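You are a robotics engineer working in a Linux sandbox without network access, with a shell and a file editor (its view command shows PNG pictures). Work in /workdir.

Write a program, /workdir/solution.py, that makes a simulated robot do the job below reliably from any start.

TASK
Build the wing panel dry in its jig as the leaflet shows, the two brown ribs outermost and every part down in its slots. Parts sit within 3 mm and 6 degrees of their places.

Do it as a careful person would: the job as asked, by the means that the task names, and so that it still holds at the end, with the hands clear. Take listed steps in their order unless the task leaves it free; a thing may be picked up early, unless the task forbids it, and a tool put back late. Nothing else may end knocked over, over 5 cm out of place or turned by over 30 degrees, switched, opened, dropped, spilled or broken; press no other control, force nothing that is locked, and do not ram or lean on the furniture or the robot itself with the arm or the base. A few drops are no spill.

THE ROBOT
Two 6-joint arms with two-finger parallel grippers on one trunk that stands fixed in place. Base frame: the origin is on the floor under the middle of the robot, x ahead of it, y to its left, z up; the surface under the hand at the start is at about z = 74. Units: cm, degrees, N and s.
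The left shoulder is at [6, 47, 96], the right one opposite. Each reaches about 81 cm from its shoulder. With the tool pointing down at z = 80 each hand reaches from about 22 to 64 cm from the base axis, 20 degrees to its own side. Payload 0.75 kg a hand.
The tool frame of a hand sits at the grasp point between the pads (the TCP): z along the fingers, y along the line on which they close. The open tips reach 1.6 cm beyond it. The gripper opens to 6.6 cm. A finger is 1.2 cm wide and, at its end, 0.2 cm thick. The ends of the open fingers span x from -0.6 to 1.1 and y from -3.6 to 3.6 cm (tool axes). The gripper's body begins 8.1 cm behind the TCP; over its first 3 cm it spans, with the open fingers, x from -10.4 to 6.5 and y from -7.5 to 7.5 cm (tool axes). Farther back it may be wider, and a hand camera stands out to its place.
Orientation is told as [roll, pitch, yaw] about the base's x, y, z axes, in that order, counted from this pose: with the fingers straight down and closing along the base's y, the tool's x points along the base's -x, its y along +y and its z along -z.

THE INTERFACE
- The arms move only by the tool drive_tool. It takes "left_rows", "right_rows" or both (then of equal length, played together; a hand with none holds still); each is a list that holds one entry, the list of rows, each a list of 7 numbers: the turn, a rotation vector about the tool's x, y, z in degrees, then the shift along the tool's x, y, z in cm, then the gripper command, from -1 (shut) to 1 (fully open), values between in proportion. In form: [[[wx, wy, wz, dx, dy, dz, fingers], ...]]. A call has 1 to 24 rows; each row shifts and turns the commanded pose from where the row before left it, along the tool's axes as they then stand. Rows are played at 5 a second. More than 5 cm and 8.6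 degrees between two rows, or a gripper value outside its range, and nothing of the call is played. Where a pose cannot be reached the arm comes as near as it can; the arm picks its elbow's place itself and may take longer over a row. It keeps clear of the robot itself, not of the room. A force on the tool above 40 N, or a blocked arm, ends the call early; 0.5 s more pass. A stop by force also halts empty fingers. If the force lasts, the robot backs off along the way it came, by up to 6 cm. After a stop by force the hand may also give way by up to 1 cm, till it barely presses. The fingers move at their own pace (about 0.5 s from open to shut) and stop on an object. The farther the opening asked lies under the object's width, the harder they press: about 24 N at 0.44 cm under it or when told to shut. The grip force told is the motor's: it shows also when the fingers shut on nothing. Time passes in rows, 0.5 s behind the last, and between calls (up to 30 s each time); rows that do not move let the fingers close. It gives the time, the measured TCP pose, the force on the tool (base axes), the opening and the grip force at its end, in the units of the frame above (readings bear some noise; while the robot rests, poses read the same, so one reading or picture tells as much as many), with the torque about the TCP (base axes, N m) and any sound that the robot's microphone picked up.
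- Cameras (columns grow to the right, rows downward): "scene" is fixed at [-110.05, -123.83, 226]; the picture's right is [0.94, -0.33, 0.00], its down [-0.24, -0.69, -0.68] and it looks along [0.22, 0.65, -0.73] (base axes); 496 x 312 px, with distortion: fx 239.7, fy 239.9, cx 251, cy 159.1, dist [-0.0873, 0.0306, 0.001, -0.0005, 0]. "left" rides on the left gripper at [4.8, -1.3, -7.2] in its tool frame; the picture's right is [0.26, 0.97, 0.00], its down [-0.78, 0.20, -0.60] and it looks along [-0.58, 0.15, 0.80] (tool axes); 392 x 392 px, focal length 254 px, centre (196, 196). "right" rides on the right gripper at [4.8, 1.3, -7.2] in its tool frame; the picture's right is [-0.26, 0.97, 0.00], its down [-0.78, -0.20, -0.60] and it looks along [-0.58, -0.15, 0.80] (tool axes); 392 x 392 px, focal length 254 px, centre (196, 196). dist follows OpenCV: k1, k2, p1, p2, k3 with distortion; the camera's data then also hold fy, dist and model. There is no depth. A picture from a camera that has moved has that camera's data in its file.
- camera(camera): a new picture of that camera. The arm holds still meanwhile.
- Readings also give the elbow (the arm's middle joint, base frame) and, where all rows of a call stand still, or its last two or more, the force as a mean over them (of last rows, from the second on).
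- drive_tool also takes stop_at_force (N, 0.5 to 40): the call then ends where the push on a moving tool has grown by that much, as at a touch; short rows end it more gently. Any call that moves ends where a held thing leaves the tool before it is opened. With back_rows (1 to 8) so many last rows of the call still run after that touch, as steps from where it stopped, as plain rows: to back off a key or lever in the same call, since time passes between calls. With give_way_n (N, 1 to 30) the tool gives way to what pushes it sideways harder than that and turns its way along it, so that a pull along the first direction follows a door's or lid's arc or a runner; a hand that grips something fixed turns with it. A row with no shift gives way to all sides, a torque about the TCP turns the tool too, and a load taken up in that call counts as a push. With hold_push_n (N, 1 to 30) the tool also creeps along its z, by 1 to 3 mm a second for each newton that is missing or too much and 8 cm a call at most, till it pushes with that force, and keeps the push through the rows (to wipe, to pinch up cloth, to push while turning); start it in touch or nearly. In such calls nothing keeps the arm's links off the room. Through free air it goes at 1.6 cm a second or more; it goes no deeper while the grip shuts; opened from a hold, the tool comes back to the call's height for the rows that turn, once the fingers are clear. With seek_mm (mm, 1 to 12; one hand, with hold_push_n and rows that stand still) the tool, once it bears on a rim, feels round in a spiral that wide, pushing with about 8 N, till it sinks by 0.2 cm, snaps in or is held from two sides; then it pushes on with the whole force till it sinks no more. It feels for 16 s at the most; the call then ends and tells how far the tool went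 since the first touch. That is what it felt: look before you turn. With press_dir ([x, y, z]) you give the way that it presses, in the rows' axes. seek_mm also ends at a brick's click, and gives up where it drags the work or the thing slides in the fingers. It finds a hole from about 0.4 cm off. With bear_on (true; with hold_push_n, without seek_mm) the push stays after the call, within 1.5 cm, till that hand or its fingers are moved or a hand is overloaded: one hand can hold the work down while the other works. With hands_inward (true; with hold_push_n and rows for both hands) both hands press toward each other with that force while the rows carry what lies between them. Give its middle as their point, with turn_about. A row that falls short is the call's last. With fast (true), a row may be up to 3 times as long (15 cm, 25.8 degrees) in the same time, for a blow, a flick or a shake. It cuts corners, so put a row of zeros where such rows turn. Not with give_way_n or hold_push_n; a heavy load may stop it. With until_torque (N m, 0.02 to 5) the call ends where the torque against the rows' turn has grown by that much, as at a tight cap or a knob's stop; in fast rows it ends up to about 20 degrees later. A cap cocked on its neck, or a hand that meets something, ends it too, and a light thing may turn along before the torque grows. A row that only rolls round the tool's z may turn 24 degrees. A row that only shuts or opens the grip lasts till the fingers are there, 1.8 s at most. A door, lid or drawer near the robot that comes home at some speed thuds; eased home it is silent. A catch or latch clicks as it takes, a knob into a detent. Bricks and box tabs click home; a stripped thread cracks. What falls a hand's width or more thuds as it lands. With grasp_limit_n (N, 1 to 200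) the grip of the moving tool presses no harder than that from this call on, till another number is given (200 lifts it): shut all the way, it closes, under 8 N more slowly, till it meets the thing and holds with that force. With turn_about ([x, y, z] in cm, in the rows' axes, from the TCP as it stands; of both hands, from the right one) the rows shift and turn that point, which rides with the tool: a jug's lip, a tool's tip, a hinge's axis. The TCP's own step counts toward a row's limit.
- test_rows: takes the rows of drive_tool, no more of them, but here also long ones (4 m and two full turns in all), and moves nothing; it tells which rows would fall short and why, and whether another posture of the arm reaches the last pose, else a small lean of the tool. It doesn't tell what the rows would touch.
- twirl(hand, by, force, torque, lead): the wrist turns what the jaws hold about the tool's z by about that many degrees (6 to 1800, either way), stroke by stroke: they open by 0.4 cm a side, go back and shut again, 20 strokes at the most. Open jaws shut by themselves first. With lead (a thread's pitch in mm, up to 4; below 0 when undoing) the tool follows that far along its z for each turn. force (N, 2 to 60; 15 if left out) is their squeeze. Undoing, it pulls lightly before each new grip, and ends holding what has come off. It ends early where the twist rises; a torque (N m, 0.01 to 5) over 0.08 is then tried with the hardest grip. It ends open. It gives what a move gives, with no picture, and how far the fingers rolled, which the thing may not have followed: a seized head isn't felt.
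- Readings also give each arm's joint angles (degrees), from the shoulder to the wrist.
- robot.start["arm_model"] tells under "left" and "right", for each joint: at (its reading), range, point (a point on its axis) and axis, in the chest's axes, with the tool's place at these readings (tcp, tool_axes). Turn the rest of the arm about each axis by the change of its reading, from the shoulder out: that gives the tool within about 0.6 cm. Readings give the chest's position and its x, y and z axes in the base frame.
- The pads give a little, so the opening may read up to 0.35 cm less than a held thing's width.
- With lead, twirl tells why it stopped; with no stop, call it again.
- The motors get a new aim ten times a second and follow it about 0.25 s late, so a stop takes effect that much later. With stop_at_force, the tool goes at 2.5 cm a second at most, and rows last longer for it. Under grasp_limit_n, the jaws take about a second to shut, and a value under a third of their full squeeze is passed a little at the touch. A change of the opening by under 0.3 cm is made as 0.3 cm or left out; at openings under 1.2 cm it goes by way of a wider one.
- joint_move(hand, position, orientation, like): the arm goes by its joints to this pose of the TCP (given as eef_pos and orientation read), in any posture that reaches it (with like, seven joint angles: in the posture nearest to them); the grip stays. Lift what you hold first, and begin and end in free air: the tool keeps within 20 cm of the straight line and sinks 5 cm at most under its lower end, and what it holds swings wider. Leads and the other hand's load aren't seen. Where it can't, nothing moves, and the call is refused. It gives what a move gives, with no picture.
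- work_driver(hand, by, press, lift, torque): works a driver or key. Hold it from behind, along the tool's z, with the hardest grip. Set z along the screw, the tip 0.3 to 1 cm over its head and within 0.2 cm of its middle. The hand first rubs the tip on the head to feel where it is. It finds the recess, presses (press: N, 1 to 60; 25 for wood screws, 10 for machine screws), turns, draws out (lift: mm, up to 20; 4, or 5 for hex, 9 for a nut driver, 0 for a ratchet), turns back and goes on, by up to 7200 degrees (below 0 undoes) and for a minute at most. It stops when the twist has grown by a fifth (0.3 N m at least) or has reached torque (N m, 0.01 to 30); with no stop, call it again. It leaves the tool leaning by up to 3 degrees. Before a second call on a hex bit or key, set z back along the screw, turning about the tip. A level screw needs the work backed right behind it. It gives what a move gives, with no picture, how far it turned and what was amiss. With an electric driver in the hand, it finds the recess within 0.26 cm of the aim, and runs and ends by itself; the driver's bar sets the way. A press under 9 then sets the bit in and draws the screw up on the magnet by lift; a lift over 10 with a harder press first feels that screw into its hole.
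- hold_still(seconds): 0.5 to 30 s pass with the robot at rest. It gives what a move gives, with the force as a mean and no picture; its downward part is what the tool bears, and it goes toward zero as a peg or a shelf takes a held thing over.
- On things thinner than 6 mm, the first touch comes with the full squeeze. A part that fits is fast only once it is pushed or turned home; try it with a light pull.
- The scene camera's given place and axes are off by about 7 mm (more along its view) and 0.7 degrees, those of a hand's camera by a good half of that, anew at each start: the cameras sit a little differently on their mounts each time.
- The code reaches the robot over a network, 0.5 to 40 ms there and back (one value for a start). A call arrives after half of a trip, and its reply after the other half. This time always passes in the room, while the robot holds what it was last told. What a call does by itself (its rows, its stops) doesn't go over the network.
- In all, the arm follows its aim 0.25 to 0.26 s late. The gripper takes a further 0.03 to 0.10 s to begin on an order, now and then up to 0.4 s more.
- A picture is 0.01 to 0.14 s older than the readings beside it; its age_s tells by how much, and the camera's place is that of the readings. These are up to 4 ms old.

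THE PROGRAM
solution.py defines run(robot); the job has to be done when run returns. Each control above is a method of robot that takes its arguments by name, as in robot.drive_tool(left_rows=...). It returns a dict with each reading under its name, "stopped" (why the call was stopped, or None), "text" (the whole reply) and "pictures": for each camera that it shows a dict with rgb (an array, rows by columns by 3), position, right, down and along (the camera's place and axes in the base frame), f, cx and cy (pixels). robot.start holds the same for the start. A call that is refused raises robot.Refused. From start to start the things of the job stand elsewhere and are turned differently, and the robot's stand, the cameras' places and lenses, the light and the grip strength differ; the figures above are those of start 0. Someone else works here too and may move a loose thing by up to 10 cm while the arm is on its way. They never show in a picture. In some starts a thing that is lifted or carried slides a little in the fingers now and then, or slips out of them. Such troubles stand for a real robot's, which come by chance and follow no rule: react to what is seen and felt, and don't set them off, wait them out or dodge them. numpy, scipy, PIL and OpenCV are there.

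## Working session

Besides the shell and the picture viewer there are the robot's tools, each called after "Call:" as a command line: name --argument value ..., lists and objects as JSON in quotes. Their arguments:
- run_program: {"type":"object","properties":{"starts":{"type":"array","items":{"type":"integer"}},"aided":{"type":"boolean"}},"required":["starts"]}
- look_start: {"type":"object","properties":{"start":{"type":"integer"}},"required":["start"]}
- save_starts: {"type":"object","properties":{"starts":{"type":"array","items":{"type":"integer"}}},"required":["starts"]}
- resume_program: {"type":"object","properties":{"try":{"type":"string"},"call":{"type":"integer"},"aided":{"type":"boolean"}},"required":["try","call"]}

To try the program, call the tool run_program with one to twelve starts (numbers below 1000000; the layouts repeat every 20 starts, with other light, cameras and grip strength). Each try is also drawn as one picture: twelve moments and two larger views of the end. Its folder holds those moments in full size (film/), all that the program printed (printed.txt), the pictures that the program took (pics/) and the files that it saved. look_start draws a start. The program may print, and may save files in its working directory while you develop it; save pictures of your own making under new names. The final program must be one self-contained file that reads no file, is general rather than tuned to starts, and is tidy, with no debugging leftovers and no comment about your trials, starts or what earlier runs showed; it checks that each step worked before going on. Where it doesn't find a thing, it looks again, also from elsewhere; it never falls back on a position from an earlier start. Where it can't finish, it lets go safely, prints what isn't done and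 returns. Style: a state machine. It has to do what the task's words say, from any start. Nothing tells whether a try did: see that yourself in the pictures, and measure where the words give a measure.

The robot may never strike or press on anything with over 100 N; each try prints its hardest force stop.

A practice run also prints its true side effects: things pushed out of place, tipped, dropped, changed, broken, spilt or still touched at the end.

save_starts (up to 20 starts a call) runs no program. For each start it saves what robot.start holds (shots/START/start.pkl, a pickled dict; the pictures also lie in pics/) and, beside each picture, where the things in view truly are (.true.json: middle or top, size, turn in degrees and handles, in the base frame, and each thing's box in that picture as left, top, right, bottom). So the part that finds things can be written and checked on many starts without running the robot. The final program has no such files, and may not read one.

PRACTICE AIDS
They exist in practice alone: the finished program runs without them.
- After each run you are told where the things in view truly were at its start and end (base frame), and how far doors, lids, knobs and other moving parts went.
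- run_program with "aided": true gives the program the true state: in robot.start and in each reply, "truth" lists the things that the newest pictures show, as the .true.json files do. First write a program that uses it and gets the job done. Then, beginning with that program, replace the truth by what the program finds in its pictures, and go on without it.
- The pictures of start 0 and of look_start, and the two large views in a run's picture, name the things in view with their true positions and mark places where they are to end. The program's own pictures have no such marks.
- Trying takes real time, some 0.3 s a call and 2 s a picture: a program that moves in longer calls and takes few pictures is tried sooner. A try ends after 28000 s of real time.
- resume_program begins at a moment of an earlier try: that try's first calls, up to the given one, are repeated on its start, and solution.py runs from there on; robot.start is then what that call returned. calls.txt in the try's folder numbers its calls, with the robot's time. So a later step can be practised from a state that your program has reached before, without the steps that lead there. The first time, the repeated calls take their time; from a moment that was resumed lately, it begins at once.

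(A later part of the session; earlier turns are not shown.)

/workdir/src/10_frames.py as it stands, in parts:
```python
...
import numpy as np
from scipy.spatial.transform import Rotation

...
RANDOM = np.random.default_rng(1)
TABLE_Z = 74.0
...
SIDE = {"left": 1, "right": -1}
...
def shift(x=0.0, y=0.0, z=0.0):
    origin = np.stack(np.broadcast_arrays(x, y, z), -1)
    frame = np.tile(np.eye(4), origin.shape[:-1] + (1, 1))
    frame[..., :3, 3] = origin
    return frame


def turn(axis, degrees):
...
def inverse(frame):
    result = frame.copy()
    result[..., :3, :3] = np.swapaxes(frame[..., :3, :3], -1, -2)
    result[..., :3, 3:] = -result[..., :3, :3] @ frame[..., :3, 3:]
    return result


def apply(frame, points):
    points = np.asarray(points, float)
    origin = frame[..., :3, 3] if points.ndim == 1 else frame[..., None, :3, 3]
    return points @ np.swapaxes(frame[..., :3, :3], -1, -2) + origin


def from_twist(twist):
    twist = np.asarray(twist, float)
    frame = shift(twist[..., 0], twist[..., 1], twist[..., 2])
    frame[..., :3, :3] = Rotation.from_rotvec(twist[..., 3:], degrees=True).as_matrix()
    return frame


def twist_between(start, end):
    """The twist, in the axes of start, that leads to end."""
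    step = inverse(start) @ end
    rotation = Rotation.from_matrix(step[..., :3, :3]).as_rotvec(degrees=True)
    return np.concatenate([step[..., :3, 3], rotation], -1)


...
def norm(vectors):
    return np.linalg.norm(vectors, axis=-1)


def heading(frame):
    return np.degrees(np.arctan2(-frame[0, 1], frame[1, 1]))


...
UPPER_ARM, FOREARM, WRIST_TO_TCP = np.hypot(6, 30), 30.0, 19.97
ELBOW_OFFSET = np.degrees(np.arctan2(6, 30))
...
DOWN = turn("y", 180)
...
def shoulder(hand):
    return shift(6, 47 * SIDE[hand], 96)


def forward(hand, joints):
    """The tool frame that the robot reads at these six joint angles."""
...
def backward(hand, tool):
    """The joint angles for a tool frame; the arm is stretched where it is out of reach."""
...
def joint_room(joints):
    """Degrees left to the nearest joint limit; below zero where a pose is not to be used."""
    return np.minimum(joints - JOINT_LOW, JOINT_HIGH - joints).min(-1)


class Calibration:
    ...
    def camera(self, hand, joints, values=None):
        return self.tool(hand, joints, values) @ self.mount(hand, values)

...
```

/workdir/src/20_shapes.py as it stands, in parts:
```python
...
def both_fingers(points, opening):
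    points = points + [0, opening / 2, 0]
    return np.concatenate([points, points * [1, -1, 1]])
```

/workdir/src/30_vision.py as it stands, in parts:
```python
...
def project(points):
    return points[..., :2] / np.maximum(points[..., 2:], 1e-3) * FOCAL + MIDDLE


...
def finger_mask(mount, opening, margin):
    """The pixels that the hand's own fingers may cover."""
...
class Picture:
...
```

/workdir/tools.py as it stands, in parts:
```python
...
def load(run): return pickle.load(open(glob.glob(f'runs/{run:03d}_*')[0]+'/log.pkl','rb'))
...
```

View /workdir/tmp/a.png

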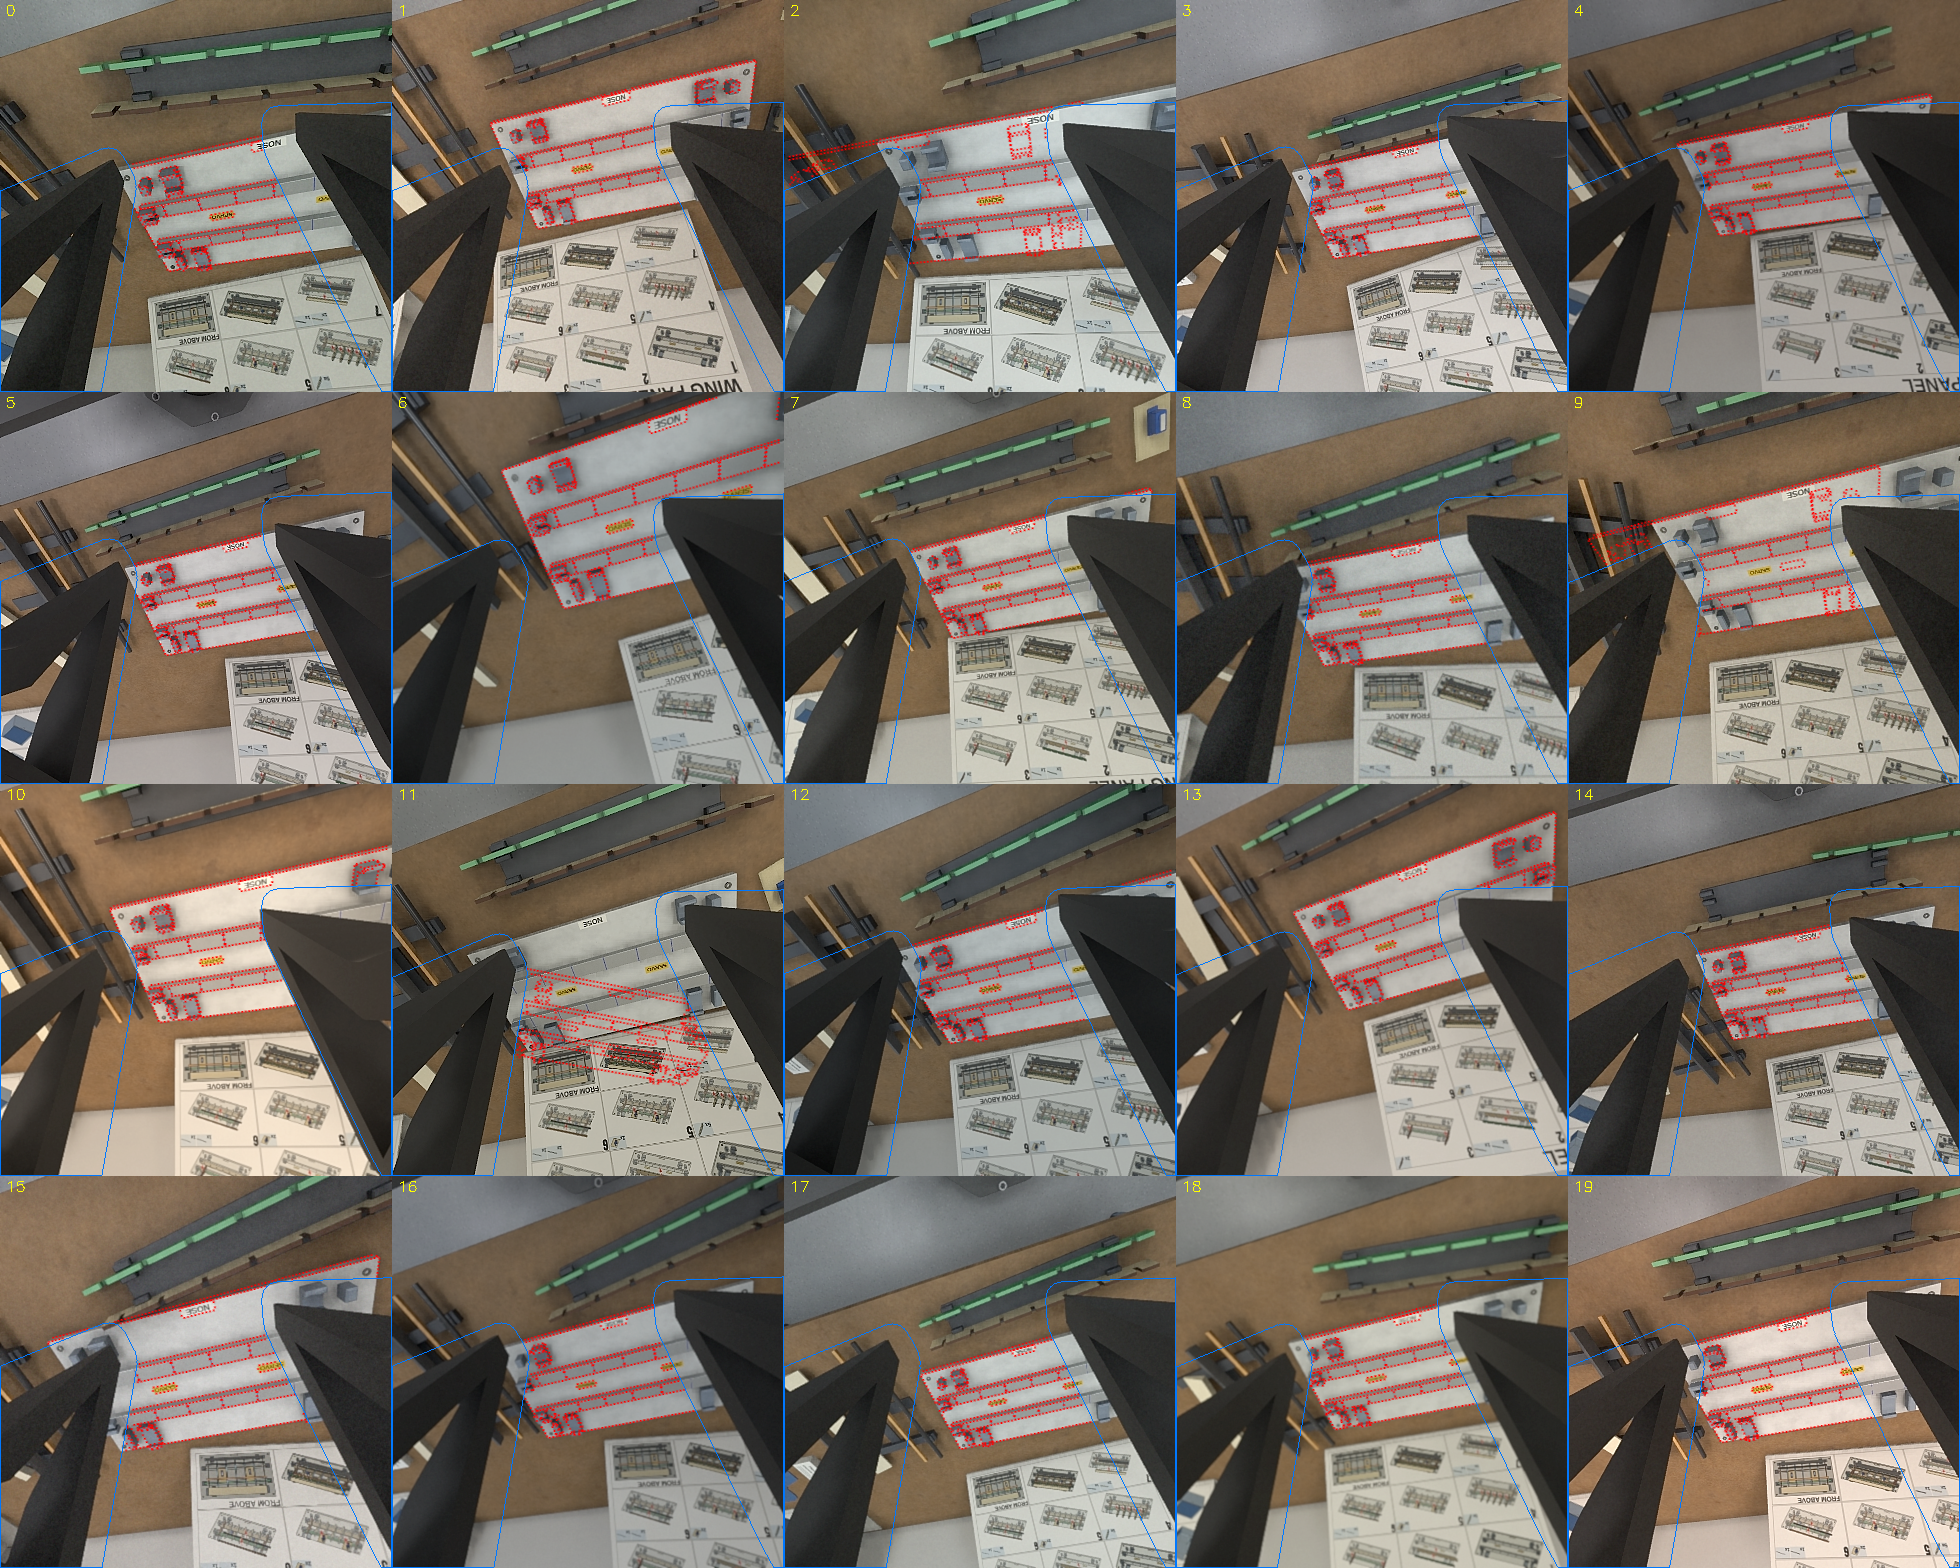

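```bash
cd /workdir && head -c 1500 runs/008_start2/calls.txt; ls runs/008_start2/pics | head; cat runs/008_start2/pics/*001*.json | head -c 600; echo; python - <<'E'
import json,glob
for k in range(20):
    names=set()
    for f in glob.glob(f'shots/{k}/pics/*.true.json'):
        T=json.load(open(f))['things']; names|={(t['name'],tuple(t['centre'])) for t in T}
    print(k,len(names),[n for n in names if 'leaflet' in n[0]])
E
```

```text
1 3.0 s drive_tool
2 7.2 s drive_tool
3 11.2 s drive_tool
4 15.7 s drive_tool
5 16.6 s drive_tool
6 17.8 s drive_tool
7 18.8 s hold_still
8 18.8 s camera
9 21.1 s drive_tool
10 22.3 s drive_tool
11 23.3 s hold_still
12 23.3 s camera
13 25.7 s drive_tool
14 26.8 s drive_tool
15 27.8 s hold_still
16 27.8 s camera
17 29.2 s drive_tool
18 30.3 s drive_tool
19 31.3 s hold_still
20 31.4 s camera
21 32.3 s drive_tool
22 33.4 s drive_tool
23 34.5 s hold_still
24 34.5 s camera
25 38.2 s drive_tool
26 39.4 s drive_tool
27 40.4 s hold_still
28 40.4 s camera
29 42.8 s drive_tool
30 43.9 s drive_tool
31 44.9 s hold_still
32 44.9 s camera
33 47.3 s drive_tool
34 48.4 s drive_tool
35 49.4 s hold_still
36 49.4 s camera
37 50.8 s drive_tool
38 51.9 s drive_tool
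39 52.9 s hold_still
40 52.9 s camera
41 56.7 s drive_tool
42 58.0 s drive_tool
43 59.0 s drive_tool
44 60.1 s drive_tool
45 61.1 s hold_still
46 61.1 s camera
47 63.5 s drive_tool
48 64.6 s drive_tool
49 65.6 s hold_still
50 65.7 s camera
51 68.0 s drive_tool
52 69.1 s drive_tool
53 70.2 s hold_still
54 70.2 s camera
55 71.5 s drive_tool
56 72.7 s drive_tool
57 73.7 s hold_still
58 73.7 s camera
59 74.9 s drive_tool
60 76.0 s drive_tool
61 77.0 s hold_still
62 77.0 s camera
63 80.8 s drive_tool
64 81.9 s drive_tool
65 82.9 s hold_still
66 82.9 s camera
67 83.9 s drive_tool
000_left.json
000_left.png
000_right.json
000_right.png
000_scene.json
000_scene.png
010_left.json
010_left.png
015_left.json
015_left.png

0 16 []
1 16 []
2 16 []
3 16 []
4 16 []
5 16 []
6 16 []
7 16 []
8 8 []
9 16 []
10 16 []
11 10 [('wing panel leaflet', (73.2, -13.8, 87.3))]
12 16 []
13 16 []
14 16 []
15 16 []
16 16 []
17 16 []
18 16 []
19 16 []cat: 'runs/008_start2/pics/*001*.json': No such file or directory
```

```bash
cd /workdir/src && cat > 40_arms.py <<'E'
# ---------------------------------------------------------------- arms

FULL_OPENING, TIP = 6.6, 1.6


class Interrupted(Exception):
    """A move did not run to its end."""


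def frame_to_reading(tool):
    angles = Rotation.from_matrix((tool @ DOWN)[:3, :3]).as_euler("xyz", degrees=True)
    return tool[:3, 3].tolist(), angles.tolist()


def reading_to_frame(position, orientation):
    tool = shift(*position)
    tool[:3, :3] = Rotation.from_euler("xyz", orientation, degrees=True).as_matrix()
    return tool @ DOWN


class Arm:
    """Moves one arm by its joints, and leads each joint by what its friction takes."""

    LEAD = np.array([[-0.27, -1.05, -0.35, -0.2, -0.15, -0.2], [0.27, 0.3, 0.35, 0.2, 0.15, 0.2]])
    STILL = np.array([0.03, 0.04, 0.06, 0.08, 0.08, 0.1])

    def __init__(self, robot, hand, calibration):
        self.robot, self.hand, self.calibration = robot, hand, calibration
        self.lead = self.LEAD.copy()
        self.opening = FULL_OPENING
        self.read(robot.start)
        self.command = self.joints

    @property
    def tool(self):
        return self.calibration.tool(self.hand, self.joints)

    def solve(self, tools):
        return self.calibration.joints(self.hand, tools)

    def read(self, reply):
        self.joints = backward(self.hand, reading_to_frame(reply[self.hand + "_eef_pos"],
                                                           reply[self.hand + "_orientation"]))
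        self.width = reply[self.hand + "_width"]

    def picture(self):
        rgb = self.robot.camera(camera=self.hand)["pictures"][self.hand]["rgb"]
        return Picture(rgb, self.hand, self.joints, self.width, self.calibration)

    def jump(self, joints):
        """Lets the robot find its own way through free air, which also fixes its commanded pose."""
        position, orientation = frame_to_reading(forward(self.hand, joints))
        self.read(self.robot.joint_move(hand=self.hand, position=position, orientation=orientation,
                                        like=np.insert(joints, 2, 0).tolist()))
        self.command = joints

    def send(self, commands, **options):
        """Plays joint commands, one a row."""
        for first in range(0, len(commands), 24):
            batch = commands[first:first + 24]
            frames = forward(self.hand, np.r_[[self.command], batch])
            grip = float(np.clip(2 * self.opening / FULL_OPENING - 1, -1, 1))
            rows = [[*step[3:], *step[:3], grip]
                    for step in twist_between(frames[:-1], frames[1:]).tolist()]
            reply = self.robot.drive_tool(**{self.hand + "_rows": [rows]}, **options)
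            self.read(reply)
            self.command = batch[-1]
            if reply["stopped"] or "out of reach" in reply["text"]:
                self.command = self.joints
                raise Interrupted(reply["stopped"] or "out of reach")

    def glide(self, goals, touching=False):
        """Goes through these joint angles, one a row. Free moves teach it the friction."""
        commands, at, way = [], self.joints, np.zeros(6, int)
        command = self.joints + self.lead.mean(0)
        for goal in goals:
            moving = np.abs(goal - at) > self.STILL
            way = np.where(moving, np.sign(goal - at), way).astype(int)
            at = np.where(moving, goal, at)
            command = np.where(way == 0, command, goal + np.where(way > 0, *self.lead[::-1]))
            commands.append(command)
        self.send(commands)
        if not touching:
            lesson = 0.7 * np.clip(goals[-1] - self.joints, -0.6, 0.6)
            self.lead = np.clip(self.lead + lesson * [way < 0, way > 0], self.LEAD - 1.2, self.LEAD + 1.2)
            self.lead[1] = np.maximum(self.lead[1], self.lead[0])

    def follow(self, path, pace=2.6, touching=False):
        """Follows a dense joint path at up to pace cm a row, starting and ending gently."""
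        frames = forward(self.hand, path)
        steps = twist_between(frames[:-1], frames[1:])
        effort = np.max([norm(steps[:, :3]), norm(steps[:, 3:]) / 2.3,
                         np.abs(np.diff(path, axis=0)).max(1) / 3], 0)
        length = np.r_[0, np.cumsum(effort + 1e-6)]
        rows = int(length[-1] / pace) + 2
        speed = np.minimum(np.minimum(np.arange(rows), np.arange(rows)[::-1]) * 0.35 + 0.3, 1)
        marks = np.cumsum(speed) * length[-1] / speed.sum()
        if speed.sum() * pace < length[-1]:
            speed = np.insert(speed, rows // 2, [1, 1])
            marks = np.cumsum(speed) * length[-1] / speed.sum()
        self.glide(np.stack([np.interp(marks, length, angles) for angles in path.T], 1), touching)

    def line(self, *tools, pace=1.2, touching=False):
        """Moves the tool in straight lines through these frames."""
        frames = [self.tool[None]]
        for tool in tools:
            start = frames[-1][-1]
            frames.append(start @ from_twist(np.linspace(0, 1, 13)[1:, None] * twist_between(start, tool)))
        path = self.solve(np.concatenate(frames))
        if (joint_room(path) < -9).any():
            raise Interrupted("a straight move leaves the arm's reach")
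        self.follow(path, pace, touching)

    def miss(self, tool, points):
        """How far points that ride with the tool lie from where they would be at that frame."""
        return apply(self.tool, points) - apply(tool, points)

    def settle(self, tool, points, tolerance, tries=6):
        """Corrects the tool until the points lie within the tolerance; twice that in height."""
        for _ in range(tries):
            if norm(self.miss(tool, points) * [1, 1, 0.5]).max() <= tolerance:
                break
            self.glide([self.solve(tool)])
        return norm(self.miss(tool, points) * [1, 1, 0.5]).max()

    def grip(self, opening, **options):
        """Sets the fingers, with the joints let slack first."""
        slack = self.joints + self.lead.mean(0)
        self.send([slack])
        self.opening = opening
        self.send([slack] * 3, **options)


E
cat > 50_room.py <<'E'
# ---------------------------------------------------------------- free room

class Relief:
    """The height of everything on the table, for keeping clear of it."""

    CELL, CORNER, CELLS = 0.2, np.array([0.0, -100.0]), (500, 950)
    ROBOT_FRONT, ROBOT_TOP, CLUTTER = 19.0, 96.0, 3.5

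    def __init__(self, items, leaflet):
        self.exact = np.full(self.CELLS, TABLE_Z, np.float32)
        tops = []
        for shape, pose in items:
            vertices = apply(pose, shape.vertices)
            tops += [vertices[shape.faces[k]] for k in np.flatnonzero(shape.normals @ pose[2, :3] > 0.1)]
        for corners in sorted(tops, key=lambda corners: corners[:, 2].max()):
            cells = (corners[:, 1::-1] - self.CORNER[::-1]) / self.CELL
            cv2.fillPoly(self.exact, [np.round(cells * 16).astype(np.int32)],
                         float(corners[:, 2].max()), 8, 4)
        x = self.CORNER[0] + self.CELL * np.arange(self.CELLS[0])[:, None]
        y = self.CORNER[1] + self.CELL * np.arange(self.CELLS[1])
        local = inverse(leaflet)
        behind, across = (local[k, 0] * x + local[k, 1] * y + local[k, 3] for k in (0, 1))
        slope = SHAPES["leaflet"].high[2] / SHAPES["leaflet"].high[0]
        board = np.minimum(behind * slope, SHAPES["leaflet"].high[2]) * (np.abs(across) < 30)
        self.exact = np.maximum(self.exact, TABLE_Z + board).astype(np.float32)
        self.exact[(x < self.ROBOT_FRONT) & (np.abs(y) < 58)] = self.ROBOT_TOP
        self.near, self.wide = self.grown(0.2), self.grown(0.8)
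        self.roomy = np.maximum(self.grown(1.6), TABLE_Z + self.CLUTTER)

    def grown(self, radius):
        size = 2 * round(radius / self.CELL) + 1
        return cv2.dilate(self.exact, cv2.getStructuringElement(cv2.MORPH_ELLIPSE, (size, size)))

    def under(self, heights, points):
        cells = np.round((points[..., :2] - self.CORNER) / self.CELL).astype(int)
        return heights[np.clip(cells[..., 0], 0, self.CELLS[0] - 1),
                       np.clip(cells[..., 1], 0, self.CELLS[1] - 1)]

    def gap(self, heights, frames, points):
        points = apply(frames, points)
        return (points[..., 2] - self.under(heights, points)).min(-1)

    def grasp_gap(self, tools, opening):
        """The room under a hand at work, whose body needs more of it than its fingers."""
        return np.minimum(self.gap(self.near, tools, both_fingers(FINGER_POINTS, opening)),
                          self.gap(self.wide, tools, BODY_POINTS) - 0.5)

    def travel_gap(self, tools, points):
        return self.gap(self.roomy, tools, points)


def hand_points(opening):
    return np.r_[both_fingers(FINGER_POINTS[::4], opening), BODY_POINTS]


def arm_points(arm, joints):
    """Points on the hand and along the forearm."""
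    tool = arm.calibration.tool(arm.hand, joints)
    elbow = apply(shoulder(arm.hand) @ turn("z", -SIDE[arm.hand] * joints[0])
                  @ turn("y", joints[1] + ELBOW_OFFSET), [0, 0, UPPER_ARM])
    return np.r_[apply(tool, hand_points(arm.opening)),
                 np.linspace(apply(tool, [0, 0, -WRIST_TO_TCP]), elbow, 10)]


def distance_to(obstacle, tools, points):
    """The least distance from points that ride with each tool frame to the obstacle's points."""
    return cKDTree(obstacle).query(apply(tools, points), distance_upper_bound=20)[0].min(-1)


def route(arm, start, goal, relief, points, obstacle):
    """A dense joint path that keeps the points, which ride with the tool, clear of everything."""
    share = np.linspace(0, 1, 41)
    direct = arm.calibration.tool(arm.hand, start + share[:, None] * (goal - start))
    wrists = apply(direct, [0, 0, -WRIST_TO_TCP])
    inward = (shoulder(arm.hand)[:3, 3] - wrists) * [1, 1, 0]
    inward /= norm(inward)[:, None]
    attitudes = [direct]
    swing = heading(direct[-1]) - heading(direct[0])
    for angle in (swing, swing - 360 * np.sign(swing)):
        rest = twist_between(direct[0], turn("z", -angle) @ direct[-1]) * [0, 0, 0, 1, 1, 1]
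        attitudes.append(turn("z", share * angle) @ direct[0] @ from_twist(share[:, None] * rest))
    bump = np.sin(np.pi * share)[:, None] ** 0.6
    room = min(0, joint_room(start), joint_room(goal)) - 2
    ends = relief.travel_gap(direct[[0, -1]], points) - 0.1
    needed = np.minimum(np.minimum(ends[0] + 8 * share, ends[1] + 8 * (1 - share)), 1.5)
    apart = min(5, distance_to(obstacle, direct[[0, -1]], points).min() - 0.5)
    for lift, pull in ((0, 0), (3, 0), (3, 4), (7, 2), (7, 9), (13, 5), (13, 14), (22, 14), (7, -7)):
        for attitude in attitudes[::-1]:
            tools = attitude.copy()
            tools[:, :3, 3] = wrists + bump * (lift * np.array([0, 0, 1]) + pull * inward)
            tools = tools @ shift(z=WRIST_TO_TCP)
            path = arm.solve(tools)
            if (joint_room(path).min() > room and np.abs(np.diff(path, axis=0)).max() < 15
                    and (relief.travel_gap(tools, points) > needed).all()
                    and distance_to(obstacle, tools, points).min() > apart):
                return path
    return None


def viewpoints(arm, points, distances, relief, obstacle, count=2500):
    """Random joint angles from which the hand's camera shows the points, and the share it shows."""
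    uniform = RANDOM.uniform
    mount = arm.calibration.mount(arm.hand)
    tools = (turn("z", uniform(-180, 180, count)) @ turn("y", 50 * uniform(0, 1, count) ** 0.6)
             @ turn("z", uniform(-180, 180, count)) @ DOWN)
    ray = np.c_[uniform(-0.2, 0.2, count), uniform(-0.5, 0.1, count), np.ones(count)]
    aim = apply(mount, ray * (uniform(*distances, count) / norm(ray))[:, None])
    tools[:, :3, 3] = points.mean(0) - np.einsum("nij,nj->ni", tools[:, :3, :3], aim)
    joints = arm.solve(tools)
    usable = (joint_room(joints) > 4) & (np.abs(joints[:, 3]) < 80)
    usable[usable] = relief.travel_gap(tools[usable], hand_points(FULL_OPENING)) > 1.5
    usable[usable] = distance_to(obstacle, tools[usable], hand_points(FULL_OPENING)) > 7
    cameras = tools[usable] @ mount
    pixels = np.round(project(apply(inverse(cameras), points))).astype(int)
    x, y = np.moveaxis(np.clip(pixels, 0, SIZE - 1), -1, 0)
    shown = (np.abs(pixels - MIDDLE) < MIDDLE - 10).all(-1) & ~finger_mask(mount, FULL_OPENING, 8)[y, x]
    return joints[usable], cameras, shown.mean(-1)


E
sed -i 's/^from scipy.spatial.transform import Rotation/from scipy.spatial import cKDTree\nfrom scipy.spatial.transform import Rotation/' 10_frames.py
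```

```text
(no output)
```

```bash
cd /workdir && ls -la . src dev tmp runs && cat src/10_frames.py
```

```text
.:
total 72
drwxr-xr-x  9 agent agent 4096 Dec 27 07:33 .
drwxr-xr-x 22 root  root  4096 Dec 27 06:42 ..
drwxr-xr-x  2 agent agent 4096 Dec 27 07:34 dev
-rw-r--r--  1 agent agent 2240 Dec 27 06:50 explib.py
-rw-r--r--  1 agent agent 3290 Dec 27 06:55 explib2.py
-rw-r--r--  1 agent agent 1315 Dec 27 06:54 kin.py
drwxr-xr-x  2 agent agent 4096 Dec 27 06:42 pics
-rw-r--r--  1 agent agent 2074 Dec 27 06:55 plan1.py
-rw-r--r--  1 agent agent 1836 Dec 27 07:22 plan2.py
-rw-r--r--  1 agent agent  797 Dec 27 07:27 plan3.py
drwxr-xr-x 11 agent agent 4096 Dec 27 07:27 runs
drwxr-xr-x 22 agent agent 4096 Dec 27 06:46 shots
-rw-r--r--  1 agent agent 5402 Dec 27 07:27 solution.py
drwxr-xr-x  2 agent agent 4096 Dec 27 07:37 src
drwxr-xr-x  3 agent agent 4096 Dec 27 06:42 start0
drwxr-xr-x  2 agent agent 4096 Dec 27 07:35 tmp
-rw-r--r--  1 agent agent 2293 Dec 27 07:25 tools.py

dev:
total 60
drwxr-xr-x 2 agent agent 4096 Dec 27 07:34 .
drwxr-xr-x 9 agent agent 4096 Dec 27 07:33 ..
-rw-r--r-- 1 agent agent 3555 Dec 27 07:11 ba.py
-rw-r--r-- 1 agent agent 1145 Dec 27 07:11 col.py
-rw-r--r-- 1 agent agent 3019 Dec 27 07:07 fit0.py
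-rw-r--r-- 1 agent agent  511 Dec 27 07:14 kerr.py
-rw-r--r-- 1 agent agent 1943 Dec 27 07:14 kerr2.py
-rw-r--r-- 1 agent agent 1756 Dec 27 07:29 kerr3.py
-rw-r--r-- 1 agent agent 1537 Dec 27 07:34 lib.py
-rw-r--r-- 1 agent agent 5500 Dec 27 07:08 models0.py
-rw-r--r-- 1 agent agent  269 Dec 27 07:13 ov.py
-rw-r--r-- 1 agent agent 1037 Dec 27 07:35 t_jig.py
-rw-r--r-- 1 agent agent 7446 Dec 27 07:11 vis0.py

runs:
total 44
drwxr-xr-x 11 agent agent 4096 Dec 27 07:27 .
drwxr-xr-x  9 agent agent 4096 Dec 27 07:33 ..
drwxr-xr-x  3 agent agent 4096 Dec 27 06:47 002_start1
drwxr-xr-x  4 agent agent 4096 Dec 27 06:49 003_start0
drwxr-xr-x  4 agent agent 4096 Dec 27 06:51 004_start2
drwxr-xr-x  4 agent agent 4096 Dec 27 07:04 005_start2
drwxr-xr-x  4 agent agent 4096 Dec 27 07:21 006_start2
drwxr-xr-x  4 agent agent 4096 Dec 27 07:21 006_start5
drwxr-xr-x  4 agent agent 4096 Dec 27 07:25 007_start2
drwxr-xr-x  4 agent agent 4096 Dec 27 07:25 007_start5
drwxr-xr-x  4 agent agent 4096 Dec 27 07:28 008_start2

src:
total 68
drwxr-xr-x 2 agent agent  4096 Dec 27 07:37 .
drwxr-xr-x 9 agent agent  4096 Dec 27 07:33 ..
-rw-r--r-- 1 agent agent  8656 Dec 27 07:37 10_frames.py
-rw-r--r-- 1 agent agent 11254 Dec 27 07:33 20_shapes.py
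-rw-r--r-- 1 agent agent 17122 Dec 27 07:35 30_vision.py
-rw-r--r-- 1 agent agent  6042 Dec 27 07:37 40_arms.py
-rw-r--r-- 1 agent agent  6334 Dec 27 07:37 50_room.py

tmp:
total 14652
drwxr-xr-x 2 agent agent    4096 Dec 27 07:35 .
drwxr-xr-x 9 agent agent    4096 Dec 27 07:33 ..
-rw-r--r-- 1 agent agent 5089883 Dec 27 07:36 a.png
-rw-r--r-- 1 agent agent 3781535 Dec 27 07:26 b.png
-rw-r--r-- 1 agent agent   21908 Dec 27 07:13 ba.pkl
-rw-r--r-- 1 agent agent 3770524 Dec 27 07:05 c.png
-rw-r--r-- 1 agent agent     485 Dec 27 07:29 cal2.pkl
-rw-r--r-- 1 agent agent 2311323 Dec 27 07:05 d.png
-rw-r--r-- 1 agent agent    1242 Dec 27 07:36 jigs.pkl
"""Builds the wing panel dry in its jig, with two arms and their hand cameras.

The fixed jig serves to calibrate both arms. Every thing is found by matching
its shape against the pictures, and a state machine then carries the parts
into the jig in the leaflet's order. Units: cm, degrees and N.
"""
from collections import namedtuple

import cv2
import numpy as np
from scipy.spatial import cKDTree
from scipy.spatial.transform import Rotation

cv2.setNumThreads(1)
RANDOM = np.random.default_rng(1)
TABLE_Z = 74.0
HANDS = ("right", "left")
SIDE = {"left": 1, "right": -1}


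# ---------------------------------------------------------------- frames
# A frame is a 4 x 4 matrix, or a stack of them. A twist is a shift in cm
# followed by a rotation vector in degrees.

def shift(x=0.0, y=0.0, z=0.0):
    origin = np.stack(np.broadcast_arrays(x, y, z), -1)
    frame = np.tile(np.eye(4), origin.shape[:-1] + (1, 1))
    frame[..., :3, 3] = origin
    return frame


def turn(axis, degrees):
    i, j = {"x": (1, 2), "y": (2, 0), "z": (0, 1)}[axis]
    angle = np.radians(degrees)
    frame = np.tile(np.eye(4), np.shape(angle) + (1, 1))
    frame[..., i, i] = frame[..., j, j] = np.cos(angle)
    frame[..., j, i] = np.sin(angle)
    frame[..., i, j] = -np.sin(angle)
    return frame


def inverse(frame):
    result = frame.copy()
    result[..., :3, :3] = np.swapaxes(frame[..., :3, :3], -1, -2)
    result[..., :3, 3:] = -result[..., :3, :3] @ frame[..., :3, 3:]
    return result


def apply(frame, points):
    points = np.asarray(points, float)
    origin = frame[..., :3, 3] if points.ndim == 1 else frame[..., None, :3, 3]
    return points @ np.swapaxes(frame[..., :3, :3], -1, -2) + origin


def from_twist(twist):
    twist = np.asarray(twist, float)
    frame = shift(twist[..., 0], twist[..., 1], twist[..., 2])
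    frame[..., :3, :3] = Rotation.from_rotvec(twist[..., 3:], degrees=True).as_matrix()
    return frame


def twist_between(start, end):
    """The twist, in the axes of start, that leads to end."""
    step = inverse(start) @ end
    rotation = Rotation.from_matrix(step[..., :3, :3]).as_rotvec(degrees=True)
    return np.concatenate([step[..., :3, 3], rotation], -1)


def adjoint(frame):
    """Carries a small twist from a frame's own axes into those of its parent."""
    rotation = frame[:3, :3]
    matrix = np.kron(np.eye(2), rotation)
    matrix[:3, 3:] = np.radians(np.cross(frame[:3, 3], rotation.T).T)
    return matrix


def spread(*deviations):
    return np.diag(np.square(deviations))


def norm(vectors):
    return np.linalg.norm(vectors, axis=-1)


def heading(frame):
    return np.degrees(np.arctan2(-frame[0, 1], frame[1, 1]))


# ---------------------------------------------------------------- kinematics

UPPER_ARM, FOREARM, WRIST_TO_TCP = np.hypot(6, 30), 30.0, 19.97
ELBOW_OFFSET = np.degrees(np.arctan2(6, 30))
JOINT_LOW = np.array([-100, -60, 24, -125, 10, -172])
JOINT_HIGH = np.array([120, 68.5, 150, 125, 108, 172])
DOWN = turn("y", 180)
CAMERA_MOUNT = {"left": from_twist([4.8, -1.3, -7.2, -31.18, -23.96, 72.45]),
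                "right": from_twist([4.8, 1.3, -7.2, -25.71, -33.38, 100.83])}


def shoulder(hand):
    return shift(6, 47 * SIDE[hand], 96)


def forward(hand, joints):
    """The tool frame that the robot reads at these six joint angles."""
    q = np.moveaxis(np.asarray(joints, float), -1, 0)
    sign = -SIDE[hand]
    return (shoulder(hand) @ turn("z", sign * q[0])
            @ turn("y", q[1] + ELBOW_OFFSET) @ shift(z=UPPER_ARM)
            @ turn("y", q[2] - ELBOW_OFFSET) @ shift(z=FOREARM)
            @ turn("z", sign * q[3]) @ turn("y", q[4]) @ turn("z", sign * q[5])
            @ shift(z=WRIST_TO_TCP))


def backward(hand, tool):
    """The joint angles for a tool frame; the arm is stretched where it is out of reach."""
    sign = -SIDE[hand]
    wrist = inverse(shoulder(hand)) @ tool @ shift(z=-WRIST_TO_TCP)
    x, y, z = np.moveaxis(wrist[..., :3, 3], -1, 0)
    cosine = (x * x + y * y + z * z - UPPER_ARM ** 2 - FOREARM ** 2) / (2 * UPPER_ARM * FOREARM)
    bend = np.arccos(np.clip(cosine, -1, 1))
    azimuth = np.arctan2(y, x)
    lift = (np.arctan2(np.hypot(x, y), z)
            - np.arctan2(FOREARM * np.sin(bend), UPPER_ARM + FOREARM * np.cos(bend)))
    m = turn("y", -np.degrees(lift + bend)) @ turn("z", -np.degrees(azimuth)) @ wrist
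    angles = np.stack([sign * azimuth, lift, bend,
                       sign * np.arctan2(m[..., 1, 2], m[..., 0, 2]),
                       np.arccos(np.clip(m[..., 2, 2], -1, 1)),
                       sign * np.arctan2(m[..., 2, 1], -m[..., 2, 0])], -1)
    return np.degrees(angles) + [0, -ELBOW_OFFSET, ELBOW_OFFSET, 0, 0, 0]


def joint_room(joints):
    """Degrees left to the nearest joint limit; below zero where a pose is not to be used."""
    return np.minimum(joints - JOINT_LOW, JOINT_HIGH - joints).min(-1)


class Calibration:
    """Where the hands and their cameras truly are, learnt from pictures of the jig.

    Each arm has 18 errors: of the camera's mount, of its joint readings and of
    its shoulder. The last three values are the place of the jig.
    """

    ARM_DEVIATION = [0.3] * 3 + [0.5] * 3 + [0.7] * 3 + [2.5] * 3 + [0.7, 0.4, 0.5] + [0.5] * 3
    SLICE = {"left": slice(0, 18), "right": slice(18, 36)}
    PICTURE_NOISE = spread(0.025, 0.025, 0.025, 0.06, 0.06, 0.06)

    def __init__(self):
        self.prior = spread(*self.ARM_DEVIATION * 2, 10, 10, 10)
        self.covariance = self.prior
        self.expected = np.zeros(39)
        self.values = np.zeros(39)
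        self.sightings = []

    def base(self, hand, values):
        mounted = shoulder(hand)
        return mounted @ from_twist(values[self.SLICE[hand]][12:]) @ inverse(mounted)

    def tool(self, hand, joints, values=None):
        values = self.values if values is None else values
        return self.base(hand, values) @ forward(hand, joints + values[self.SLICE[hand]][6:12])

    def joints(self, hand, tool):
        nominal = inverse(self.base(hand, self.values)) @ tool
        return backward(hand, nominal) - self.values[self.SLICE[hand]][6:12]

    def mount(self, hand, values=None):
        values = self.values if values is None else values
        return CAMERA_MOUNT[hand] @ from_twist(values[self.SLICE[hand]][:6])

    def camera(self, hand, joints, values=None):
        return self.tool(hand, joints, values) @ self.mount(hand, values)

    def jig(self, values=None):
        x, y, yaw = (self.values if values is None else values)[36:]
        return shift(x, y, TABLE_Z) @ turn("z", yaw)

    def guess_jig(self, pose):
        self.values[36:] = self.expected[36:] = pose[0, 3], pose[1, 3], heading(pose)

    def jig_in_camera(self, hand, joints, values=None):
        return inverse(self.camera(hand, joints, values)) @ self.jig(values)

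    def jacobian(self, hand, joints):
        """How the jig's frame in a picture moves with each of the values."""
        now = self.jig_in_camera(hand, joints)
        columns = np.zeros(now.shape[:-2] + (6, 39))
        for k in np.r_[self.SLICE[hand], 36:39]:
            moved = self.jig_in_camera(hand, joints, self.values + 0.01 * np.eye(39)[k])
            columns[..., k] = twist_between(now, moved) / 0.01
        return columns

    def picture_noise(self, hand, joints):
        carry = adjoint(inverse(self.jig_in_camera(hand, joints)))
        return carry @ self.PICTURE_NOISE @ carry.T

    def doubt(self, hand, joints):
        """The covariance of the jig's frame as this camera should see it."""
        jacobian = self.jacobian(hand, joints)
        return jacobian @ self.covariance @ jacobian.T + self.picture_noise(hand, joints)

    def learn(self, hand, joints, seen, covariance):
        """Takes in the jig's frame as seen in one picture, and solves for all values anew."""
        weight = np.linalg.inv(covariance + self.picture_noise(hand, joints))
        self.sightings.append((hand, joints, seen, weight, self.jacobian(hand, joints)))
        for _ in range(3):
            normal = np.linalg.inv(self.prior)
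            pull = normal @ (self.expected - self.values)
            for hand, joints, seen, weight, jacobian in self.sightings:
                miss = twist_between(self.jig_in_camera(hand, joints), seen)
                trust = 1.0 if joints is self.sightings[-1][1] and _ == 0 else \
                    1 / max(1.0, miss @ weight @ miss / 20)
                normal += trust * jacobian.T @ weight @ jacobian
                pull += trust * jacobian.T @ weight @ miss
            self.covariance = np.linalg.inv(normal)
            self.values = self.values + self.covariance @ pull
```

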